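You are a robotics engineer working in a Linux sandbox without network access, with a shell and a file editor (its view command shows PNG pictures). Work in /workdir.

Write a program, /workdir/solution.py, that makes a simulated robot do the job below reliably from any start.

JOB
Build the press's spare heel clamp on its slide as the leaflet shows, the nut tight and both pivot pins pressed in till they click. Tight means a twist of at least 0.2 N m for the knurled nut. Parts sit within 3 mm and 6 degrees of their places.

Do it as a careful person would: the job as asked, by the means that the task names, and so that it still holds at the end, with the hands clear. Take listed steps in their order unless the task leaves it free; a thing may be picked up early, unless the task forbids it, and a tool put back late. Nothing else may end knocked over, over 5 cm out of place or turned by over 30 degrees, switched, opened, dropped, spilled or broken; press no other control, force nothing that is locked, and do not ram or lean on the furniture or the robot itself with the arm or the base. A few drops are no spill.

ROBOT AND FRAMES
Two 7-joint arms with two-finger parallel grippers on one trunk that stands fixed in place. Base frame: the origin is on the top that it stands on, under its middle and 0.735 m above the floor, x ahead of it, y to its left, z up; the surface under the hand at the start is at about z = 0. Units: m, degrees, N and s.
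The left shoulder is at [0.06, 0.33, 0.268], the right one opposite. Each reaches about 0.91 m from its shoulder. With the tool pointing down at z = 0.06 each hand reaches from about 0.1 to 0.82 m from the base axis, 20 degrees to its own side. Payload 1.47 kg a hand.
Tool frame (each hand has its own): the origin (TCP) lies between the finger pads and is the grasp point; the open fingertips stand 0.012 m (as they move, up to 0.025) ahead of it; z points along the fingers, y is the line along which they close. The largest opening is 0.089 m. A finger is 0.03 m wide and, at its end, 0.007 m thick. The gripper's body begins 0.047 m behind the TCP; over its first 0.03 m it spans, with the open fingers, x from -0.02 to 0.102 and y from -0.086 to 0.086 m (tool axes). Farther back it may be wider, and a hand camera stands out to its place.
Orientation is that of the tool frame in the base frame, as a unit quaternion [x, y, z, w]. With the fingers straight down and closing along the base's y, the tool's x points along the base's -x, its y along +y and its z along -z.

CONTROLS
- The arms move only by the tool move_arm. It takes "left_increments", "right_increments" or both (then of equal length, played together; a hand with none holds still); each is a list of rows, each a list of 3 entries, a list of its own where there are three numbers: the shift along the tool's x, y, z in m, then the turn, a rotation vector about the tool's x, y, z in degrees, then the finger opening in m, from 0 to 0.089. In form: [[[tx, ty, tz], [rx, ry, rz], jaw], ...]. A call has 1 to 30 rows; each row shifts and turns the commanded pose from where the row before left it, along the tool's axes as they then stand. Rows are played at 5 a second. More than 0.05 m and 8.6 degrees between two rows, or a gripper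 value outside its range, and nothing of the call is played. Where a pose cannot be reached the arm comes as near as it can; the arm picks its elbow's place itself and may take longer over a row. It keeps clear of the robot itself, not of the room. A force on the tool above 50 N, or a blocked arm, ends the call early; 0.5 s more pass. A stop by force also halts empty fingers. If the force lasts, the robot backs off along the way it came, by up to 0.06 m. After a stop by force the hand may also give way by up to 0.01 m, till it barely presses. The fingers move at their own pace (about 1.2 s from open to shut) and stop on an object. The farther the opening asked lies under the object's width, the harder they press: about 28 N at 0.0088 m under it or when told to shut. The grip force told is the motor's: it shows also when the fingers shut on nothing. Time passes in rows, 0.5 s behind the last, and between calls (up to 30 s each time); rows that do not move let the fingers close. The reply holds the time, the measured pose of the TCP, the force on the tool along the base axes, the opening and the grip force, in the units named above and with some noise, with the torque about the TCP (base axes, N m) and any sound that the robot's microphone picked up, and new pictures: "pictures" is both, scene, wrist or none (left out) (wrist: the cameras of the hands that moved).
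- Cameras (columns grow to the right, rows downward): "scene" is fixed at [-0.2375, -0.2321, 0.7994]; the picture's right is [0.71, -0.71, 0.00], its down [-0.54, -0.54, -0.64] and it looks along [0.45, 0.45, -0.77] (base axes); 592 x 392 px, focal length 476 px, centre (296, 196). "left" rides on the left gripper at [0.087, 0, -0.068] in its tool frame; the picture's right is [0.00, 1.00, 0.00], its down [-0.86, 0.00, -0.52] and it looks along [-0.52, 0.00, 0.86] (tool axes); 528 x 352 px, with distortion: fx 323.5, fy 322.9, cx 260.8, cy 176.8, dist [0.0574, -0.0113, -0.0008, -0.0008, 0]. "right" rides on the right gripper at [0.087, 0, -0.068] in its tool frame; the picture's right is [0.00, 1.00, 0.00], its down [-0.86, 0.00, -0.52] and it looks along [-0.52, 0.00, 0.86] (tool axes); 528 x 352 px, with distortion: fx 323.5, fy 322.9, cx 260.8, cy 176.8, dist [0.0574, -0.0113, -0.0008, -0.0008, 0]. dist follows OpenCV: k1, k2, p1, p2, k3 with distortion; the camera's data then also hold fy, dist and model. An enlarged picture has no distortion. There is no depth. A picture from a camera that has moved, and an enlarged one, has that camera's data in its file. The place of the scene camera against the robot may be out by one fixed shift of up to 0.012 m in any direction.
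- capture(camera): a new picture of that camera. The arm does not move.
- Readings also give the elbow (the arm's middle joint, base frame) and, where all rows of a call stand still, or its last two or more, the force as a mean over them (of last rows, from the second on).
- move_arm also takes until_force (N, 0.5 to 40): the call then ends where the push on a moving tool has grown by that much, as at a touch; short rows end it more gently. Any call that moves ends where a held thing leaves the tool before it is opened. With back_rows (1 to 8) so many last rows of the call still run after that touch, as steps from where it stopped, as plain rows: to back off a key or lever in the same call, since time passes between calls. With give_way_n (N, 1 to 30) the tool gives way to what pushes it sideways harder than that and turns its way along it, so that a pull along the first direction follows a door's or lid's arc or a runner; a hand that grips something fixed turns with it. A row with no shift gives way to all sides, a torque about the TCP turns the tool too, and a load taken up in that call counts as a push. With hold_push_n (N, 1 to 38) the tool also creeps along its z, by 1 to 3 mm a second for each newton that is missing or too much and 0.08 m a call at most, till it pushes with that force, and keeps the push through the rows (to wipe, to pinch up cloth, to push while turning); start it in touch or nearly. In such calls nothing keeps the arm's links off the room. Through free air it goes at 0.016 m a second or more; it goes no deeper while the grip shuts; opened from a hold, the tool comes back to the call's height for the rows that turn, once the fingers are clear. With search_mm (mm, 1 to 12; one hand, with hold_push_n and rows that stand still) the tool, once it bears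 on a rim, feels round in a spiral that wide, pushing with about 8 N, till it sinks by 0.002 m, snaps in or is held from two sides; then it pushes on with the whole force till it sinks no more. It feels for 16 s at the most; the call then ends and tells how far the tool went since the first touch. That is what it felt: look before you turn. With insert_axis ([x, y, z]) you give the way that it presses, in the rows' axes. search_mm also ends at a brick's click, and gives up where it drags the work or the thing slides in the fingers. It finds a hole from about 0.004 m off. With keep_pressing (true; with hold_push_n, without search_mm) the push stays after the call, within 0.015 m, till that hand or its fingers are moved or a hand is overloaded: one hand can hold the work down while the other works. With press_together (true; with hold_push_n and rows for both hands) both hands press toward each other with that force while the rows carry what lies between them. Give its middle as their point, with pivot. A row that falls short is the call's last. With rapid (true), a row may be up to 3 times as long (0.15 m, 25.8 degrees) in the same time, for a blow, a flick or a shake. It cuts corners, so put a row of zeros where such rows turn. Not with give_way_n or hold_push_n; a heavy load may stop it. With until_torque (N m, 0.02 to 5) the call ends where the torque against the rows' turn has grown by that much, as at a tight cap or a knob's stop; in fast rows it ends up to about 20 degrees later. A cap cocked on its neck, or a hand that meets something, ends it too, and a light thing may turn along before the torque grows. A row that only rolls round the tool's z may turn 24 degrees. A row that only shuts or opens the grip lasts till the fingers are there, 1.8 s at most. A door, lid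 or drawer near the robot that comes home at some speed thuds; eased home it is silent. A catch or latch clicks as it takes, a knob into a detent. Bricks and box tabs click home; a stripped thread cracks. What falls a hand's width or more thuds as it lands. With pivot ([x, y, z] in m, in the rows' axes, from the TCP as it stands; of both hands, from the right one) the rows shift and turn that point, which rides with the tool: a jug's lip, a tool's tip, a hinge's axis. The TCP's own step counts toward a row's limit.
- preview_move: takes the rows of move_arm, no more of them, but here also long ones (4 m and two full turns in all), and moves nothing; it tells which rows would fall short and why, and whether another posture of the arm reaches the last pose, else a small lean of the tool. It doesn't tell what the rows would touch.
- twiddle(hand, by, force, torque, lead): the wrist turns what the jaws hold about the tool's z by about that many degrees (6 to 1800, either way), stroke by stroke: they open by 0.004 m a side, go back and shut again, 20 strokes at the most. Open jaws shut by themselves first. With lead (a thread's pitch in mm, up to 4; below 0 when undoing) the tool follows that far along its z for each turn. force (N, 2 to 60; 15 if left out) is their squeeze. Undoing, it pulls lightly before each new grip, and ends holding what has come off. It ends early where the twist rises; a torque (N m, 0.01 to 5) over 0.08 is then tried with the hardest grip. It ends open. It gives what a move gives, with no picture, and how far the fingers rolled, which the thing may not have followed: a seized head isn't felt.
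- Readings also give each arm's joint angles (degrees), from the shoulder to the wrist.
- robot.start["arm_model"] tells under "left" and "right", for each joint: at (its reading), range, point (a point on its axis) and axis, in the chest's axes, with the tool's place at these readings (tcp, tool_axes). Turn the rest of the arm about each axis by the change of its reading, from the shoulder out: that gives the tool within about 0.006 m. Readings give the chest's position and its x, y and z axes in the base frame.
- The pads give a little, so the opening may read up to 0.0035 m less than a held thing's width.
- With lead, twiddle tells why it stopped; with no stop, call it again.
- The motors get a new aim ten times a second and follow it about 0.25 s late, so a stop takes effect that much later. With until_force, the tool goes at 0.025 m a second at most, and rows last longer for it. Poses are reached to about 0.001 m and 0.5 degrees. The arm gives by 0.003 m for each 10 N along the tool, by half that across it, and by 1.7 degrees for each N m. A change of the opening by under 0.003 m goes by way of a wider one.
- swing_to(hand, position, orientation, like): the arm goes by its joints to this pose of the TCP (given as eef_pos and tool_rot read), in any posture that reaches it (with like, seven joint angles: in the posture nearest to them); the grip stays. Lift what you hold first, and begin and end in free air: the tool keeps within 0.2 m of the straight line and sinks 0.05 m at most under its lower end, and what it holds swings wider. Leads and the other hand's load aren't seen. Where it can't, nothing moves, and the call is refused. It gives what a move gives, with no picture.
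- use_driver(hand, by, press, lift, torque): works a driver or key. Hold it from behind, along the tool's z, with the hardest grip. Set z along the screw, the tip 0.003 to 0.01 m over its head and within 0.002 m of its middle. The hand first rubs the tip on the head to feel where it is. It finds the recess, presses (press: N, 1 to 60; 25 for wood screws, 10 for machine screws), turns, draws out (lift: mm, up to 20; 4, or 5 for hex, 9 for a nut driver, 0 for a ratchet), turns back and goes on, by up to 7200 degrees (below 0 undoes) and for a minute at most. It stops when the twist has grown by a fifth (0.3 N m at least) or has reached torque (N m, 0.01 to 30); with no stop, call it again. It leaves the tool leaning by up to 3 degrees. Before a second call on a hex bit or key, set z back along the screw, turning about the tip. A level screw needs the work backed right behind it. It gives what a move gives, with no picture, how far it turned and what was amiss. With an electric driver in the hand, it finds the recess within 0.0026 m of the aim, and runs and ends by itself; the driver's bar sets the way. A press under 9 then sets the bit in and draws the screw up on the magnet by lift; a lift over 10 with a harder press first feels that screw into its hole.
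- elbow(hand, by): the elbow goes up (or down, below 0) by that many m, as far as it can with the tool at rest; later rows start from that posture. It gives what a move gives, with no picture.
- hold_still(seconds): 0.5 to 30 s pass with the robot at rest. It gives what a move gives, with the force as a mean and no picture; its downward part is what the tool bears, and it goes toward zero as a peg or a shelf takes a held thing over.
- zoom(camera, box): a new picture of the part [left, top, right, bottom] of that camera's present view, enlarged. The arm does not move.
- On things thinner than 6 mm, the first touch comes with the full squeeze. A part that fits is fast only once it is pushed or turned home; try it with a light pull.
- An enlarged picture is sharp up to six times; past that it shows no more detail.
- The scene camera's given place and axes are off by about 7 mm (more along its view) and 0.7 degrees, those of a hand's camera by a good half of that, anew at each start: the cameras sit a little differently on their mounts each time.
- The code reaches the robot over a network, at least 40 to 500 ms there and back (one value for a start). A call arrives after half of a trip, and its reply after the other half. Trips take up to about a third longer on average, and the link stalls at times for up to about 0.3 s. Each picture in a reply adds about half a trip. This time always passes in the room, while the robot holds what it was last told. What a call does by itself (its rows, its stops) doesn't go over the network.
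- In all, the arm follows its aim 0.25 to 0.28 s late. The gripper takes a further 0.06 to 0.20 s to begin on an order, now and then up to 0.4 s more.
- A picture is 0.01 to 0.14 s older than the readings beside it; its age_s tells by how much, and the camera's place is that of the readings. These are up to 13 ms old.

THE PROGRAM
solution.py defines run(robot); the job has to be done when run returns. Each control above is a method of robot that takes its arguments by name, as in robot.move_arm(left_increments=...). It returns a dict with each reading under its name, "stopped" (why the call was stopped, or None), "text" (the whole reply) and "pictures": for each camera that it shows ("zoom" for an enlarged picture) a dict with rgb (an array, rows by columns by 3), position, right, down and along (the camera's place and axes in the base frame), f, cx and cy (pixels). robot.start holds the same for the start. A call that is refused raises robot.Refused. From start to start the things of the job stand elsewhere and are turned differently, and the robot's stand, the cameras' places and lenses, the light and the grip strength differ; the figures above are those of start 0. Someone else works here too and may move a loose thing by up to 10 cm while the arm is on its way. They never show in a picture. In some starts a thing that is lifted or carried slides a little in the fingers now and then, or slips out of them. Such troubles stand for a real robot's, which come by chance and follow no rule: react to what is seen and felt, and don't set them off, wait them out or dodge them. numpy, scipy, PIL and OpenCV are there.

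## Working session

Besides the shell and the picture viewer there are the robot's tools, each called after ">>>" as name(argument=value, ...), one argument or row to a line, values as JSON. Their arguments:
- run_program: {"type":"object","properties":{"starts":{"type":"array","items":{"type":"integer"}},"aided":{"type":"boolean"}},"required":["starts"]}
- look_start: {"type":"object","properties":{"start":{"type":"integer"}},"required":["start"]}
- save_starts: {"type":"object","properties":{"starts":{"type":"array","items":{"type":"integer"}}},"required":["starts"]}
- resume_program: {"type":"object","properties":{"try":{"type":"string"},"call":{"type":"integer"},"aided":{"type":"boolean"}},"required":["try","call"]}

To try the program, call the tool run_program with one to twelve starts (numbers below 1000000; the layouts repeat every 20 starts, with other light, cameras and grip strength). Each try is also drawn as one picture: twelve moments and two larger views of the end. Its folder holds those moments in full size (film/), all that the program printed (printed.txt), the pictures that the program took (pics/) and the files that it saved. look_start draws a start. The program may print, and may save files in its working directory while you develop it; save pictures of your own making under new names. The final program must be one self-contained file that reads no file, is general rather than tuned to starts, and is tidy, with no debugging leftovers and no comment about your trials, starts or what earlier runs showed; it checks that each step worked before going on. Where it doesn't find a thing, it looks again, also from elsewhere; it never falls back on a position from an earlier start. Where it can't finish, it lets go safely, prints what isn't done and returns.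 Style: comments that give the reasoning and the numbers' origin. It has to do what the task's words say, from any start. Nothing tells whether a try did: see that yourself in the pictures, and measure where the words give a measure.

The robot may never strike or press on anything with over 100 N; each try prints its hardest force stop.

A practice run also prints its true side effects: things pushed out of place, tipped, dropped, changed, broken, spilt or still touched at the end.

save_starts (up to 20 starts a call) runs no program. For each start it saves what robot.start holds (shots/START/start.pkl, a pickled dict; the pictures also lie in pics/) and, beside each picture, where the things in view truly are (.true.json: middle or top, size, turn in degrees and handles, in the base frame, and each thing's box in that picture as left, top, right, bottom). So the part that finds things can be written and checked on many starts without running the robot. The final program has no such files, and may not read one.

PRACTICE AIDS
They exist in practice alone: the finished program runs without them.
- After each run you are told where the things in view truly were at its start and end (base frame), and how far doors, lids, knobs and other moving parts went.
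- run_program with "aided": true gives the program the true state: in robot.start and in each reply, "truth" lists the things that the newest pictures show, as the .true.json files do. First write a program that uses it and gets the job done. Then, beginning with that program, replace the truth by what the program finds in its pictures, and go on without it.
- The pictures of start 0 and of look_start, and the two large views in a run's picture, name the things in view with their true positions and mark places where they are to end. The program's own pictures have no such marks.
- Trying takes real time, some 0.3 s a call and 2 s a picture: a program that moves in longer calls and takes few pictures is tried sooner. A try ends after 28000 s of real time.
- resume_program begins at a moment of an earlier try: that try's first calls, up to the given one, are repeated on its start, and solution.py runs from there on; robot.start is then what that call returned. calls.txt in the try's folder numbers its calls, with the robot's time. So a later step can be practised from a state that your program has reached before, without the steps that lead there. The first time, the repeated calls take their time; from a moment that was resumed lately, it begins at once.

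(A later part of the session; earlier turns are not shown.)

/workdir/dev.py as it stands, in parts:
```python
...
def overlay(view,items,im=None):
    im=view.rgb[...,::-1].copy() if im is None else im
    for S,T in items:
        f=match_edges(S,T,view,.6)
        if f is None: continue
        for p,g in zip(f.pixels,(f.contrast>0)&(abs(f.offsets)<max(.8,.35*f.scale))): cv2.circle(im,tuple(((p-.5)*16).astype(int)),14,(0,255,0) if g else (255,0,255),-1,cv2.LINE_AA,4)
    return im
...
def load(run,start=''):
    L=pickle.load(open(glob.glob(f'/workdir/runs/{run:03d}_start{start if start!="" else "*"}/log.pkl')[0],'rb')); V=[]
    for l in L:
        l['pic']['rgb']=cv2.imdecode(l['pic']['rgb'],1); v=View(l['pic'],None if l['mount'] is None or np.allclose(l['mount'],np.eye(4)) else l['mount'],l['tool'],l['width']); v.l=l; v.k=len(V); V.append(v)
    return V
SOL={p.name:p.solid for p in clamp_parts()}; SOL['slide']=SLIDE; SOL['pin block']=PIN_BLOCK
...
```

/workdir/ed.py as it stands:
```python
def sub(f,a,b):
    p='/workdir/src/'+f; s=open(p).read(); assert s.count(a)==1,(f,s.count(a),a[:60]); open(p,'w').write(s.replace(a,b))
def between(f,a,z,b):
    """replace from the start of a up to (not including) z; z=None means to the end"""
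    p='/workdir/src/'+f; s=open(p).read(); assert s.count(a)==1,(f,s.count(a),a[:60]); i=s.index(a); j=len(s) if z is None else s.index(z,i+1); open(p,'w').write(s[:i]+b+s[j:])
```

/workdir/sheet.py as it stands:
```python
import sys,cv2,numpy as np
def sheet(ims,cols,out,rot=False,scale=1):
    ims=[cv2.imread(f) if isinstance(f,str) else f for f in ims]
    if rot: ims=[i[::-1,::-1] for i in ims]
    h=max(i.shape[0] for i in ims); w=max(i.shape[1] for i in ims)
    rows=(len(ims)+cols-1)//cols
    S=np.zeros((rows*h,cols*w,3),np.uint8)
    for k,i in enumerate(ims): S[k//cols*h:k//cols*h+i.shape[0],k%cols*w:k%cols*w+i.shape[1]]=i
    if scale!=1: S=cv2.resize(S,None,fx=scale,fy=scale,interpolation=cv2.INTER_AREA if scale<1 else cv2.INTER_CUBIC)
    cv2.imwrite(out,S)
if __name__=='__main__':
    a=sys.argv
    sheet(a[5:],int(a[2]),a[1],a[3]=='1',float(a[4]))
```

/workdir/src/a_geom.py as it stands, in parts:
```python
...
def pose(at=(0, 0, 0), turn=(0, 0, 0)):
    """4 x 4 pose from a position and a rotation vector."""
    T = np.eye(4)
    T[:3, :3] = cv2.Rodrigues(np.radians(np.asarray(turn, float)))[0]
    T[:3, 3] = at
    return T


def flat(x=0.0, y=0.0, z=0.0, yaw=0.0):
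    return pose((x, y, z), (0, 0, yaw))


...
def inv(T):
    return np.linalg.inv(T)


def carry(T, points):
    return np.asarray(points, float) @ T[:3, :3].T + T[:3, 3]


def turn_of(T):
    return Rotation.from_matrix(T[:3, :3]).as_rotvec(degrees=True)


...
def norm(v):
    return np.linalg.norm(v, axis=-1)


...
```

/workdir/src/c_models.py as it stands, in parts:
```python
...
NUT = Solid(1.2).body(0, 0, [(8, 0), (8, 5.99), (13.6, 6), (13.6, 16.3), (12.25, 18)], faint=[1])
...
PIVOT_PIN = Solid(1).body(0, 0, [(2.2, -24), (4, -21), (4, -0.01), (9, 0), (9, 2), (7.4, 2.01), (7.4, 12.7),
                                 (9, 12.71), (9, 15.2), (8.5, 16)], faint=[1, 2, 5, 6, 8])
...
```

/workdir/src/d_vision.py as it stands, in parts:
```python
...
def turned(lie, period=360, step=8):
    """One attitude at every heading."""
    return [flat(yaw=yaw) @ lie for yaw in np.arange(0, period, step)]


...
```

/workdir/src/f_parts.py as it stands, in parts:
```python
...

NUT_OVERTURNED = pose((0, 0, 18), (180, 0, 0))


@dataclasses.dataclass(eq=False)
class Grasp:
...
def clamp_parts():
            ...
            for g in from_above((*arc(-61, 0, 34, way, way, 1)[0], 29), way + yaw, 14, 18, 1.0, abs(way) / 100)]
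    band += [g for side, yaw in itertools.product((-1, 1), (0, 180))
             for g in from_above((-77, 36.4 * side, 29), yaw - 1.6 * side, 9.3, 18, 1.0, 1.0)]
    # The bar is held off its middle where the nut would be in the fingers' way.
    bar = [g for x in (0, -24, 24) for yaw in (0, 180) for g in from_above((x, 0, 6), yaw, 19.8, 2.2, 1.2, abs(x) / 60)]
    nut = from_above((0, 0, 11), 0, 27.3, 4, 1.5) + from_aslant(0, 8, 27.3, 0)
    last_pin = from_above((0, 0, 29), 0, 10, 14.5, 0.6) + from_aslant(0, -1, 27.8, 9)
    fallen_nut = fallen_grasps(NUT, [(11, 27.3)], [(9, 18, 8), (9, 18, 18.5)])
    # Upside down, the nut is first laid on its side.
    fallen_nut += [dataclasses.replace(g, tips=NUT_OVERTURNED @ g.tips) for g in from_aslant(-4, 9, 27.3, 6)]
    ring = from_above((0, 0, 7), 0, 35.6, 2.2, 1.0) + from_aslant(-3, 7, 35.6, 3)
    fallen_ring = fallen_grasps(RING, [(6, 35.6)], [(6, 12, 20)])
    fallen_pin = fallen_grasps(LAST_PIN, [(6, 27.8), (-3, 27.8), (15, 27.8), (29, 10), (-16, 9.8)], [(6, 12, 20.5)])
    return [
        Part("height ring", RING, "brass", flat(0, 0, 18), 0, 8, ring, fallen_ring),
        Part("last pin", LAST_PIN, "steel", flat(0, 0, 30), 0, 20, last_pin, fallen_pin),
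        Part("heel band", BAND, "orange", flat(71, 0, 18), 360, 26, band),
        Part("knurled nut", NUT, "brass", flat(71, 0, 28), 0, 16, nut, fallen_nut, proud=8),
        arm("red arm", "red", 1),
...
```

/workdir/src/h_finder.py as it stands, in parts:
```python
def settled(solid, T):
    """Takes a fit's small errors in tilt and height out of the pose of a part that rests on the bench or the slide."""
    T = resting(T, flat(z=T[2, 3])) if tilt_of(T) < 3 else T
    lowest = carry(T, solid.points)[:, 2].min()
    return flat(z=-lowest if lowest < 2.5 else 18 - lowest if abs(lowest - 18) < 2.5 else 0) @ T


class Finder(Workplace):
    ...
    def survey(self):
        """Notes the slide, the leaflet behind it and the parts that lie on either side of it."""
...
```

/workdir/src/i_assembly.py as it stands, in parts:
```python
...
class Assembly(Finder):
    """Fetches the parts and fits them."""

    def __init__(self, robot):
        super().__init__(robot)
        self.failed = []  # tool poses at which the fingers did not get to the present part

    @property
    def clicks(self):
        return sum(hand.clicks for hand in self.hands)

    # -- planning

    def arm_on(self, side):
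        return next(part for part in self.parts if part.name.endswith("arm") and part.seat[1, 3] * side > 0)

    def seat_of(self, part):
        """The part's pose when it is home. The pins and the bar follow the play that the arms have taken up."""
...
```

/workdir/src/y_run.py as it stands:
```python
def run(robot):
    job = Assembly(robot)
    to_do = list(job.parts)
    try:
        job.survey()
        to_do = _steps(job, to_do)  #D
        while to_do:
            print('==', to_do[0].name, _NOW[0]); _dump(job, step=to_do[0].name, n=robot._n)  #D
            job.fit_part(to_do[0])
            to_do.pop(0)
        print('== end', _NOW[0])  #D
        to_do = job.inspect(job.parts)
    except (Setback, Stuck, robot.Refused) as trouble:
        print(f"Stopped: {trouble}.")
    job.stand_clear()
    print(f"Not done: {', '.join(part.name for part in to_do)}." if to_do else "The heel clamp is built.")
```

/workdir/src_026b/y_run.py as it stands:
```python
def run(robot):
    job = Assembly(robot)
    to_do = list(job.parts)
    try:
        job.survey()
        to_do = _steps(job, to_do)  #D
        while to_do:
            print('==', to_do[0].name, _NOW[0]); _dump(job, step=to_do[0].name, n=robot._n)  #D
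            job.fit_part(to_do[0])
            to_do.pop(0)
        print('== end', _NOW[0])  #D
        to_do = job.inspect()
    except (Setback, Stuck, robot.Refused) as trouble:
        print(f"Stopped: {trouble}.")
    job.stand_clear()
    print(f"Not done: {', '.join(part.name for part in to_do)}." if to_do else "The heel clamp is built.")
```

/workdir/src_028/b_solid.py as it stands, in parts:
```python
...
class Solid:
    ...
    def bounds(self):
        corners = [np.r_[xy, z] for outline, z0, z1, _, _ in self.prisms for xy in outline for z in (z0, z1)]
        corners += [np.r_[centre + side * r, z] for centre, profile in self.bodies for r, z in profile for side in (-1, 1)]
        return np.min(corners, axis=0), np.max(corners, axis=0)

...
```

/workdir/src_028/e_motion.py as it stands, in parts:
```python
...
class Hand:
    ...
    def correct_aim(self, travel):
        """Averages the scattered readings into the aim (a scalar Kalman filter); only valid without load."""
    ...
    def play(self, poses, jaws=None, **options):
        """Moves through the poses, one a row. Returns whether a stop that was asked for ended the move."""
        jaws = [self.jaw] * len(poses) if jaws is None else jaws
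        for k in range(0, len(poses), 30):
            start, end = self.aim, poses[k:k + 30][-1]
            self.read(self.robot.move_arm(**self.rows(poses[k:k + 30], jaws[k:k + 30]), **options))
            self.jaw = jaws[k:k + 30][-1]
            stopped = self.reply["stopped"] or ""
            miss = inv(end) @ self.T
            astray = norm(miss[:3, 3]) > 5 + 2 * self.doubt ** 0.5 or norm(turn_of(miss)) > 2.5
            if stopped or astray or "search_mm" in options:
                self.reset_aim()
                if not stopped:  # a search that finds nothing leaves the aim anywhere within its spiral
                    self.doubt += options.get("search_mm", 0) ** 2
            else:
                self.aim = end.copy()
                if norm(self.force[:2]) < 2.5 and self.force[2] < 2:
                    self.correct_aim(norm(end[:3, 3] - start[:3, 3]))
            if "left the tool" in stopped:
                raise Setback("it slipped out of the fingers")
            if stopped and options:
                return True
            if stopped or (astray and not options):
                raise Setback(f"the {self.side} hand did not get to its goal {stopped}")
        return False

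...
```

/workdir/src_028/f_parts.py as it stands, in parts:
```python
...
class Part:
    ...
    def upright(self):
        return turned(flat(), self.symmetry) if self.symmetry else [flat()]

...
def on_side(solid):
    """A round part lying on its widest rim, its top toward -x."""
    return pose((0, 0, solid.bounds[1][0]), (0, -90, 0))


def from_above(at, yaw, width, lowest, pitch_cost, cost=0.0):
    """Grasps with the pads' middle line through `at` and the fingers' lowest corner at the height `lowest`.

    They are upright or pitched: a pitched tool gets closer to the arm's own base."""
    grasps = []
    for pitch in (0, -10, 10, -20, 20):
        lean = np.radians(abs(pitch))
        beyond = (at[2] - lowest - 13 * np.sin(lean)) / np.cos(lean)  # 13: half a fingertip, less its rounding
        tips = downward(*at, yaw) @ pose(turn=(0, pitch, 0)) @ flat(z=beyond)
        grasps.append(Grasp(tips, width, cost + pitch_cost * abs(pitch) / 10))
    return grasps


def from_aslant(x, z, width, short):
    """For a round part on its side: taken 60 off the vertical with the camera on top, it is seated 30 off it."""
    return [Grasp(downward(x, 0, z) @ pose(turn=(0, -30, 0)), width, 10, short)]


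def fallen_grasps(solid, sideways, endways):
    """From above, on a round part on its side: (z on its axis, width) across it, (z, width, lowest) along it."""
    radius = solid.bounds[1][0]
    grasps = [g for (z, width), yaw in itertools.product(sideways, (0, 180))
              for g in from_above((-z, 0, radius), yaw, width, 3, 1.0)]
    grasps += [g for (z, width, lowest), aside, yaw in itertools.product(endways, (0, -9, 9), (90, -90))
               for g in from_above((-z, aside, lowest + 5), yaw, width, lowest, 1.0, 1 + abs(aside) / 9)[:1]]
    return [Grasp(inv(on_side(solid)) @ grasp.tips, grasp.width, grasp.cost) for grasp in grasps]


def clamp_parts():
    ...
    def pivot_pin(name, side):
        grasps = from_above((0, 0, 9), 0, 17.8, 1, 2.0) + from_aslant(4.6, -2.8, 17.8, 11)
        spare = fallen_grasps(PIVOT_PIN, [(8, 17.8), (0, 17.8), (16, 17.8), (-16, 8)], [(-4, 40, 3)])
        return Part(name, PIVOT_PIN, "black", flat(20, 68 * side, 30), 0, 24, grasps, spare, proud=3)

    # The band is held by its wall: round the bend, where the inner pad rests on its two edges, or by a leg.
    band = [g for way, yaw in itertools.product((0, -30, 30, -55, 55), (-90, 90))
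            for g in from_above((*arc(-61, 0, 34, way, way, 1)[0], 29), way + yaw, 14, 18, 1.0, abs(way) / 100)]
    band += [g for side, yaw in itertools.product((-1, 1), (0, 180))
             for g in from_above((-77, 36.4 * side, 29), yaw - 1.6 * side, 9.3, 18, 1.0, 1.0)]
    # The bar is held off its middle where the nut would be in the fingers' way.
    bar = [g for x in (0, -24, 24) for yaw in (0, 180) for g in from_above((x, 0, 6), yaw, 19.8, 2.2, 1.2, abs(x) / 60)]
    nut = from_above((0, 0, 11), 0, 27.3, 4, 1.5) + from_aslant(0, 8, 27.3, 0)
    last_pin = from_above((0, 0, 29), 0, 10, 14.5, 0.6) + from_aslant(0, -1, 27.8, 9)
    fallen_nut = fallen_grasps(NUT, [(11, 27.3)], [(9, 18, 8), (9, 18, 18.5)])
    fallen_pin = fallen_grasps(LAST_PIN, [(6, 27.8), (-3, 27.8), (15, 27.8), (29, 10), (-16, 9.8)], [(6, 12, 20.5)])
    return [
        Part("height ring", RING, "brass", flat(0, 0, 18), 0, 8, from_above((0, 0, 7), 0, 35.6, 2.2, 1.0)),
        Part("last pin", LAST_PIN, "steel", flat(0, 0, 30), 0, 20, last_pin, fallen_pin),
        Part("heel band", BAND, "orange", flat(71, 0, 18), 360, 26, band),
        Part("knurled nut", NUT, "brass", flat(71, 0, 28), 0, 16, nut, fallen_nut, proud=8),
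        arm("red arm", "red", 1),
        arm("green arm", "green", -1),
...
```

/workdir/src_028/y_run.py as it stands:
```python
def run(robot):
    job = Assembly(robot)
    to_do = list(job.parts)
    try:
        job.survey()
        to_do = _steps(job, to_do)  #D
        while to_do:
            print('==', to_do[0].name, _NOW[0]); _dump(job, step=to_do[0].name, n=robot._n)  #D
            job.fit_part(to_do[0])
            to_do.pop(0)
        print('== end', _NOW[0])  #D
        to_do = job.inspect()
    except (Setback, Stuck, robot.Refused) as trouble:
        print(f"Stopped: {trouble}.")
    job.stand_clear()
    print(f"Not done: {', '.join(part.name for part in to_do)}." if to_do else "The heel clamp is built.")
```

```bash
cd /workdir && cat runs/029_start24/trace.txt | cut -c1-250; cat runs/029_start24/dbg.txt | head -3; sed -n '/DROP/,$p' runs/029_start28/dbg.txt | grep -v STATE | sed 's/array//g; s/  */ /g' | cut -c1-170 | head -22; cat > t.py <<'P'
from dev import *
ims=[]
for s,ks in ((20,(12,)),(23,(12,)),(28,(12,-3,-2,-1))):
    V=load(29,s)
    for k in ks: v=V[k]; ims.append(overlay(v,[(SOL[n],T) for n,T in v.l['items'][:1]]))
sheet(ims,3,'pics/a.png')
P
python3 t.py
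```

```text
1 t0.9 l play<line<rise  p[389.  -41.7 328.5] F[-0.3, -0.2, 0.5] M[0.01, 0.0, -0.01] w88.7 q[  39    3   10   96   -1   80 -131] 
2 t1.9 r play<line<rise  p[ 356.8 -414.8  359.6] F[0.1, 0.1, -0.4] M[0.0, 0.03, 0.0] w88.9 q[-55 -38  26 124  16  91 146] 
3 preview_move l reaches<try_travel<look_at 0
4 t8.1 l play<try_travel<look_at  p[ 290.5 -113.   358.4] F[0.1, -0.5, 0.0] M[-0.03, 0.01, 0.01] w88.7 q[ 39 -18  18 124  24  47 -35] 
5 zoom l look<_look2<look_at 0
6 preview_move r reaches<try_travel<<genexpr> 1
7 t13.3 r play<try_travel<<genexpr>  p[ 100.1 -742.9  333.2] F[-0.4, 0.1, 0.4] M[-0.01, 0.01, 0.01] w88.9 q[-74 -12 -10 113  -2  80 101] 
8 preview_move l reaches<try_travel<<genexpr> 1
9 t17.6 l play<try_travel<<genexpr>  p[453.6 212.6 331.1] F[-0.6, -0.7, 0.0] M[0.0, 0.01, 0.0] w88.7 q[ 14 -13   2 114   1  79 -18] 
10 preview_move r reaches<try_travel<<genexpr> 1
11 t19.1 r play<try_travel<<genexpr>  p[ 105.8 -735.7  329. ] F[0.6, 0.0, 0.1] M[-0.01, 0.0, -0.02] w88.9 q[-73 -14  -9 115  -2  79 102] 
leaflet 0.9 (583.3,11.2,3.8,41.1)
Stopped: the right hand did not get to its goal .
Not done: height ring, last pin, heel band, knurled nut, red arm, green arm, red arm's pivot pin, green arm's pivot pin, tie bar.
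 DROP 0.52
last pin: dropped on purpose
SETBACK 105.5 [ 181.6 -463.4 118.5]
 cands 12 [(0.45, '(180.9,-562.9,13.9,98.3,tilt90)'), (0.4, '(183.1,-574.7,13.9,-80.7,tilt90)'), (0.34, '(135.1,-371.7,67.9,107.2,tilt90)')]
 examine 13 last pin 0.7 (180.9,-562.9,13.9,98.3,tilt90) (183.1,-561.0,13.8,112.5,tilt96)
 stopover (327.2,-27.8,13.9,48.0,tilt90) False
 choose right 3.87 3.87 True [([-59., 279., 39., 61., -30., 23.]), ([ 49., 397., 45., -91., 0., -0.])]
 sight 15 last pin 0.81 (185.9,-561.0,15.0,111.1,tilt96)
 grip 139.4 12.0 27.9 miss [0.4 0. 1.6] [-0.4 -0.3 0.9]
last pin: it lay awkwardly and had to be moved first
SETBACK 167.1 [322.9 -31.7 116.1]
 cands 16 [(0.6, '(325.1,-28.6,13.9,50.8,tilt90)'), (0.59, '(317.4,-37.8,13.9,-129.1,tilt90)'), (0.35, '(318.5,-242.0,67.9,0.3,tilt90)')]
 examine 17 last pin 0.71 (325.1,-28.6,13.9,50.8,tilt90) (325.7,-27.2,14.1,30.9,tilt95)
 stopover (327.2,-27.8,13.9,48.0,tilt90) False
 choose right 0.97 0.97 True [([ 49., 418., 30., -1., 2., -5.]), ([ 49., 419., 28., -0., 0., -0.])]
 sight 19 last pin 0.78 (326.0,-27.1,14.8,31.0,tilt95)
 grip 198.3 9.3 28.0 miss [-0.1 1. 0.2] [ 0.8 -0.4 0. ]
last pin: it lay awkwardly and had to be moved first
SETBACK 215.2 [339. -16.9 97.2]
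 cands 20 [(0.69, '(327.0,-29.4,13.9,48.3,tilt90)'), (0.43, '(441.4,-228.9,13.9,-95.7,tilt90)'), (0.4, '(314.2,-43.7,13.9,-131.6,tilt90)')]
 examine 21 last pin 0.71 (327.0,-29.4,13.9,48.3,tilt90) (327.4,-28.7,14.7,48.5,tilt96)
 stopover (327.2,-27.8,13.9,48.0,tilt90) False
```

View /workdir/pics/a.png

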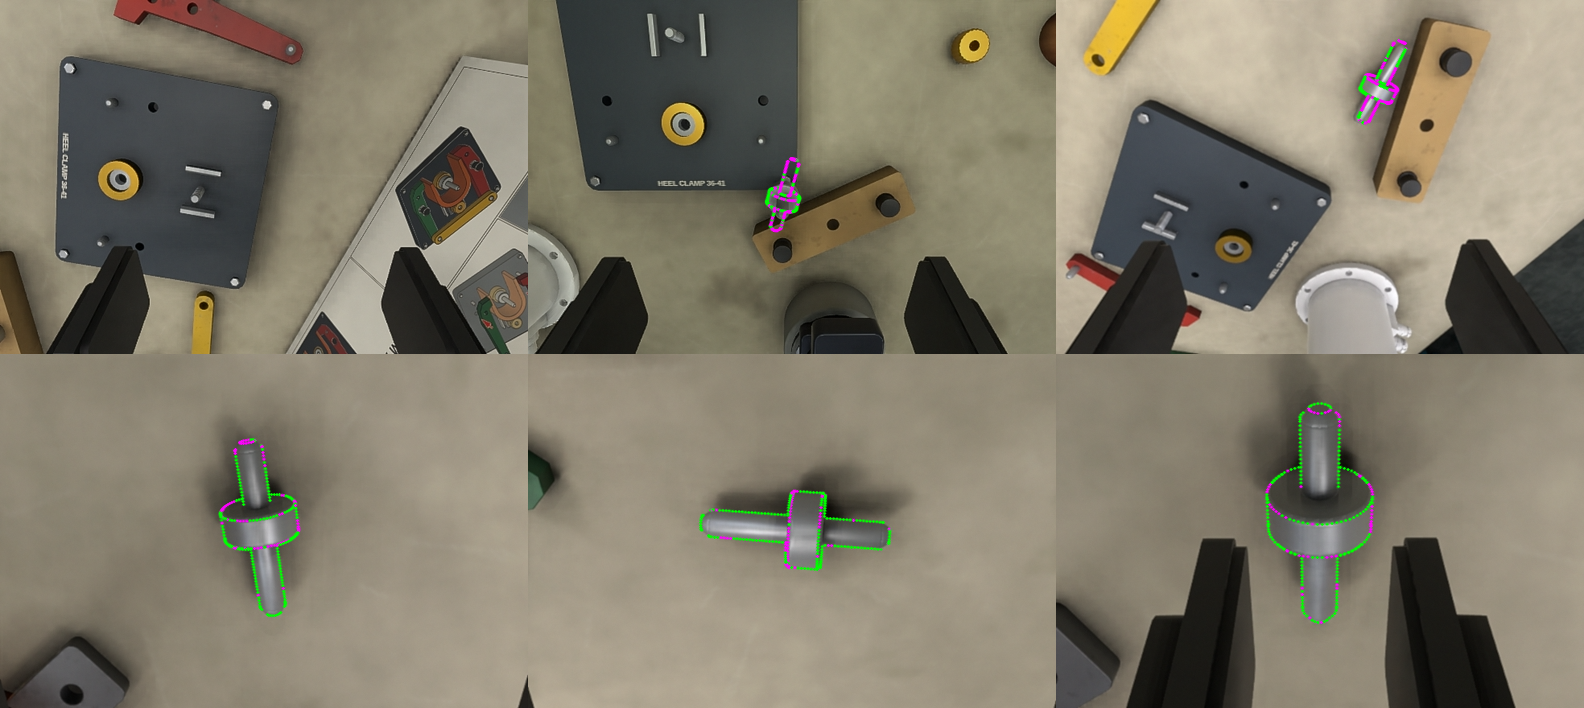

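```bash
cd /workdir && tail -2 runs/029_start24/calls.txt | cut -c1-700; python3 - <<'P'
import pickle
S=pickle.load(open('runs/029_start28/states.pkl','rb')); print([(i,round(x['t'])) for i,x in enumerate(S) if len(x)==4][:8])
P
python3 why.py 29 28:7 | cut -c1-300; grep -h "preview" runs/02[89]*/trace.txt | awk 'length>90' | cut -d' ' -f5- | cut -c1-250 | head -5
```

```text
10 17.9 s preview_move
11 19.1 s move_arm
[(3, 119), (5, 180), (7, 228), (9, 274), (11, 321), (13, 367), (15, 414), (17, 461)]
## 28 7 last pin (327.4,-28.7,15.0,48.5,tilt96) 96 slide frame (107.0,336.6,15.0,48.4,tilt96) [('left', True, array([  13.,  411.,  330., -100.]), array([  2., -13., -14., 114.,  -3.,  80., -97.])), ('right', False, array([ 53., 393., 142.,  87.]), array([ 20.,  -9.,  33., 140.,   6.,  48., -92.]))]
left picks [6, 7, 8, 9, 10, 11, 12, 13, 14, 15, 16, 17, 18, 19, 20, 21, 22, 23, 24, 25, 26, 27, 28, 29, 30, 31, 32, 33, 34, 35, 37, 39, 43, 45, 46, 47, 48, 49, 50, 51, 52, 53, 54, 55, 57, 59, 61] puts [1, 3, 4, 5]
right picks [6, 7, 8, 9, 10, 16, 17, 18, 19, 20, 26, 27, 28, 29, 30, 37, 39, 46, 47, 48, 49, 50, 56, 57, 58, 59, 60, 61] puts [0, 1, 2, 3, 4, 5]
  stopover (327.2,-27.8,13.9,48.0,tilt90) False
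  choose right 0.7 0.7 True [array([ 48., 417.,  31.,  -0.,  -0.,  -6.]), array([ 49., 419.,  28.,  -0.,   0.,  -0.])]
  time 4.2
left hand would fall short: row 1, 2 (row 1: the arm would meet the other arm; short by 0.109 m and 0.0 degrees; another posture of the arm reaches the last pose)
left hand would fall short: row 1, 2 (row 1: the arm would meet the other arm; short by 0.096 m and 9.0 degrees; another posture of the arm reaches the last pose)
left hand would fall short: row 1, 2 (row 1: the arm would meet the other arm; short by 0.084 m and 18.0 degrees; another posture of the arm reaches the last pose)
left hand would fall short: row 1, 2 (row 1: the arm would meet the other arm; short by 0.106 m and 20.0 degrees; another posture of the arm reaches the last pose)
left hand would fall short: row 1, 2 (row 1: the arm would meet the other arm; short by 0.095 m and 29.0 degrees; another posture of the arm reaches the last pose)
```

```bash
cd /workdir && cat > t.py <<'P'
from ed import *
sub('e_motion.py','''            miss = inv(end) @ self.T
            astray = norm(miss[:3, 3]) > 5 + 2 * self.doubt ** 0.5 or norm(turn_of(miss)) > 2.5
''','''            miss, travel = inv(end) @ self.T, norm(end[:3, 3] - start[:3, 3])
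            # An aim that is turned by 1 degree leads astray by 2 % of the way.
            astray = norm(miss[:3, 3]) > 5 + 2 * self.doubt ** 0.5 + 0.02 * travel or norm(turn_of(miss)) > 2.5
''')
sub('e_motion.py',"self.correct_aim(norm(end[:3, 3] - start[:3, 3]))","self.correct_aim(travel)")
sub('h_finder.py','''    lowest = carry(T, solid.points)[:, 2].min()
''','''    if not solid.prisms:
        T = T @ flat(yaw=np.degrees(np.arctan2(T[2, 1], T[2, 0])))  # a round part counts as having its y axis level
    lowest = carry(T, solid.points)[:, 2].min()
''')
sub('f_parts.py','''NUT_OVERTURNED = pose((0, 0, 18), (180, 0, 0))


''','')
between('f_parts.py','''        return turned(flat(), self.symmetry) if''','''
    @property
    def middle''','''        return turned(flat(), self.symmetry) if self.symmetry else [flat(z=-self.solid.bounds[0][2])]

    @property
    def lies(self):
        """The ways in which it may come to rest after a fall, each at every heading."""
        if self.symmetry:
            return [self.upright]
        return [self.upright] + [[overturned(self.solid)]] * (self.solid in (NUT, PIVOT_PIN)) + [turned(on_side(self.solid), step=12)]
''')
sub('f_parts.py','''def from_above(at,''','''def overturned(solid):
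    return pose((0, 0, solid.bounds[1][2]), (180, 0, 0))


def from_above(at,''')
sub('f_parts.py','''def fallen_grasps(''','''def tipping_over(solid, x, z, width):
    """For a round part that stands upside down: it is laid on its side first, from 6 above the bench."""
    return [dataclasses.replace(g, tips=overturned(solid) @ g.tips) for g in from_aslant(x, z, width, 6)]


def fallen_grasps(''')
sub('f_parts.py','''    # Upside down, the nut is first laid on its side.
    fallen_nut += [dataclasses.replace(g, tips=NUT_OVERTURNED @ g.tips) for g in from_aslant(-4, 9, 27.3, 6)]
''','')
sub('f_parts.py',"(9, 18, 18.5)])","(9, 18, 18.5)]) + tipping_over(NUT, -4, 9, 27.3)")
sub('f_parts.py',"[(-4, 40, 3)])\n","[(-4, 40, 3)])\n        spare += tipping_over(PIVOT_PIN, 0, 25, 8)\n")
sub('y_run.py',"        job.survey()\n","        job.insist(job.survey)\n")
P
python3 t.py; sed -n '/def fit_part/,/def inspect/p' src/i_assembly.py
```

```text
    def fit_part(self, part):
        """One step of the leaflet, tried again after setbacks."""
        if self.bench.touches(carry(self.seat_of(part), part.solid.points), only=["left base", "right base"]):
            raise Stuck(f"the robot's own base stands where the {part.name} has to go")
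        self.failed, on_seat, clicks = [], False, self.clicks
        for _ in range(9):
            try:
                if not on_seat and (part.last_seen is not None or self.place_of(part) is None):
                    self.locate(part)
                    on_seat = any(part.is_near(self.place_of(part), flat(z=z) @ self.seat_of(part), 2.5, 3)
                                  for z in np.arange(0, part.proud + 1, 2))
                if not on_seat:
                    if part.solid is PIVOT_PIN:  # till it is pinned, a knock can swing the arm away from the hole
                        for arm in self.inspect([self.arm_on(part.seat[1, 3])]):
                            self.fit_part(arm)
                    part.last_seen = self.place_of(part)[:3, 3]
                    self.put_on(part)
                    on_seat = True
                if part.solid is NUT:
                    self.tighten(part)
                if part.solid is PIVOT_PIN:
                    self.press(part, clicks)
                return
            except (Setback, self.robot.Refused) as trouble:
                print(f"{part.name}: {trouble}")
                print('SETBACK', _NOW[0], part.last_seen)  #D
        raise Stuck(f"the {part.name} could not be fitted")

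    def inspect(self, parts):
```

```bash
cd /workdir && wc -l src/* && cat src/y_run.py && cat src/z_dev.py && cat build.sh
```

```text
   83 src/a_geom.py
  117 src/b_solid.py
   83 src/c_models.py
  261 src/d_vision.py
  269 src/e_motion.py
  154 src/f_parts.py
  197 src/g_job.py
  126 src/h_finder.py
  388 src/i_assembly.py
   16 src/y_run.py
   56 src/z_dev.py
 1750 total
def run(robot):
    job = Assembly(robot)
    to_do = list(job.parts)
    try:
        job.insist(job.survey)
        to_do = _steps(job, to_do)  #D
        while to_do:
            print('==', to_do[0].name, _NOW[0]); _dump(job, step=to_do[0].name, n=robot._n)  #D
            job.fit_part(to_do[0])
            to_do.pop(0)
        print('== end', _NOW[0])  #D
        to_do = job.inspect(job.parts)
    except (Setback, Stuck, robot.Refused) as trouble:
        print(f"Stopped: {trouble}.")
    job.stand_clear()
    print(f"Not done: {', '.join(part.name for part in to_do)}." if to_do else "The heel clamp is built.")
import pickle as _pk, traceback as _tb
np.set_printoptions(suppress=True,linewidth=200,precision=1)
def xyy(T): return f'({T[0,3]:.1f},{T[1,3]:.1f},{T[2,3]:.1f},{yaw_of(T):.1f}'+(f',tilt{tilt_of(T):.0f})' if tilt_of(T)>2 else ')')
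def short(r):
    return ' | '.join(l.split('; the commanded')[0] for l in r['text'].split('\n') if not any(l.startswith(k) for k in ('left', 'right', 'chest', 't:')))
_LOG=[]; _STATES=[]; _NOW=[0]
_look=Hand.look
def _look2(self,at=None):
    v=_look(self,at); v.k=len(_LOG)
    _LOG.append(dict(side=self.side,who=[f.name for f in _tb.extract_stack()[-4:-1]],pic=dict(rgb=cv2.imencode('.png',v.rgb)[1],f=v.f,cx=v.centre[0],cy=v.centre[1],position=v.stated[:3,3]/1000,right=v.stated[:3,0],down=v.stated[:3,1],along=v.stated[:3,2]),mount=self.mount_error,tool=self.T,width=self.width,t=_NOW[0],items=[]))
    return v
Hand.look=_look2
def _mark(view,name,T):
    if hasattr(view,'k') and T is not None: _LOG[view.k]['items'].append((name,T))
def _dump(w,**kw):
    _STATES.append(dict(t=_NOW[0],slide=w.slide,things={n:T for n,(s,T) in w.bench.things.items()},hands=[{k:getattr(h,k) for k in ('T','aim','joints','jaw','width','parked','mount_error')} for h in w.hands],**kw)); print('  STATE',len(_STATES)-1)
class _Spy:
    def __init__(s,r): s._r=r; s._f=open('trace.txt','w'); s._n=0
    def __getattr__(s,k):
        a=getattr(s._r,k)
        if k in('start','Refused'): return a
        def call(**kw):
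            s._n+=1; who='<'.join(f.name for f in _tb.extract_stack()[-2:-5:-1])
            try: r=a(**kw)
            except s._r.Refused as e:
                s._f.write(f'{s._n} {k} {who} REFUSED {e}\n'); raise
            _NOW[0]=r.get('t',_NOW[0])
            side='left' if 'left_increments' in kw or 'left' in (kw.get('hand'),kw.get('camera')) else 'right'
            o={x:y for x,y in kw.items() if 'incr' not in x and x not in('hand','camera','box','insert_axis')}
            if side+'_eef_pos' in r and k!='zoom':
                s._f.write(f"{s._n} t{r['t']} {side[0]} {who} {o or ''} p{1000*np.array(r[side+'_eef_pos'])} F{r[side+'_wrist_force']} M{r[side+'_moment']} w{1000*r[side+'_width']:.1f} q{np.array(r[side+'_joint angles']).round().astype(int)} {short(r)}\n")
                if 'heard' in r['text'] or 'left the tool' in r['text']: print('  SOUND',s._n,r['t'],who,1000*np.array(r[side+'_eef_pos']),short(r)[:150])
            else: s._f.write(f"{s._n} {k} {side[0]} {who} {r['text'][:300] if k!='zoom' and 'every row is in reach' not in r['text'] else len(_LOG)}\n")
            s._f.flush(); return r
        return call
ONLY=None; DROP={}
def _steps(job,to_do):
    if ONLY: job.inspect=lambda parts,f=job.inspect:f([p for p in parts if p.name in ONLY])
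    return [p for p in to_do if ONLY is None or p.name in ONLY]
_insert=Assembly.insert
def _insert2(self,hand,part,grasp):
    if DROP.get(part.name):
        s=DROP[part.name].pop(0); s=np.random.default_rng().uniform(*s); print('  DROP',round(s,2)); goal=hand.aim.copy(); goal[:2,3]+=s*(self.seat_of(part)[:2,3]-goal[:2,3]); goal[2,3]=max(goal[2,3],95-part.solid.bounds[0][2])
        self.travel(hand,goal,carry(hand.held,part.solid.points[::3])); hand.grip(grasp.width+10); raise Setback('dropped on purpose')
    return _insert(self,hand,part,grasp)
Assembly.insert=_insert2
#CONFIG
_run=run
def run(robot):
    import sys,io
    out=sys.stdout; sys.stdout=open('dbg.txt','w')
    try: _run(_Spy(robot))
    except Exception:
        _tb.print_exc(file=sys.stdout); out.write('CRASH '+_tb.format_exc()[-100:])
    finally:
        sys.stdout.close(); sys.stdout=out; _pk.dump(_LOG,open('log.pkl','wb')); _pk.dump(_STATES,open('states.pkl','wb'))
#!/bin/bash
# build.sh [dev ["python config"]] | build.sh exp.py
cd /workdir; python3 - "$1" "$2" <<'P'
import glob,sys
fs=sorted(glob.glob('src/[a-y]_*.py'))+(['src/z_dev.py'] if sys.argv[1] else [])
if sys.argv[1] not in ('','dev'): fs.append(sys.argv[1])
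s='\n\n\n'.join(open(f).read().strip('\n') for f in fs)+'\n'
if not sys.argv[1]: s=''.join(l for l in s.splitlines(True) if not l.rstrip().endswith('#D'))
s=s.replace('#CONFIG',sys.argv[2])
compile(s,'solution.py','exec'); open('solution.py','w').write(s)
P
```

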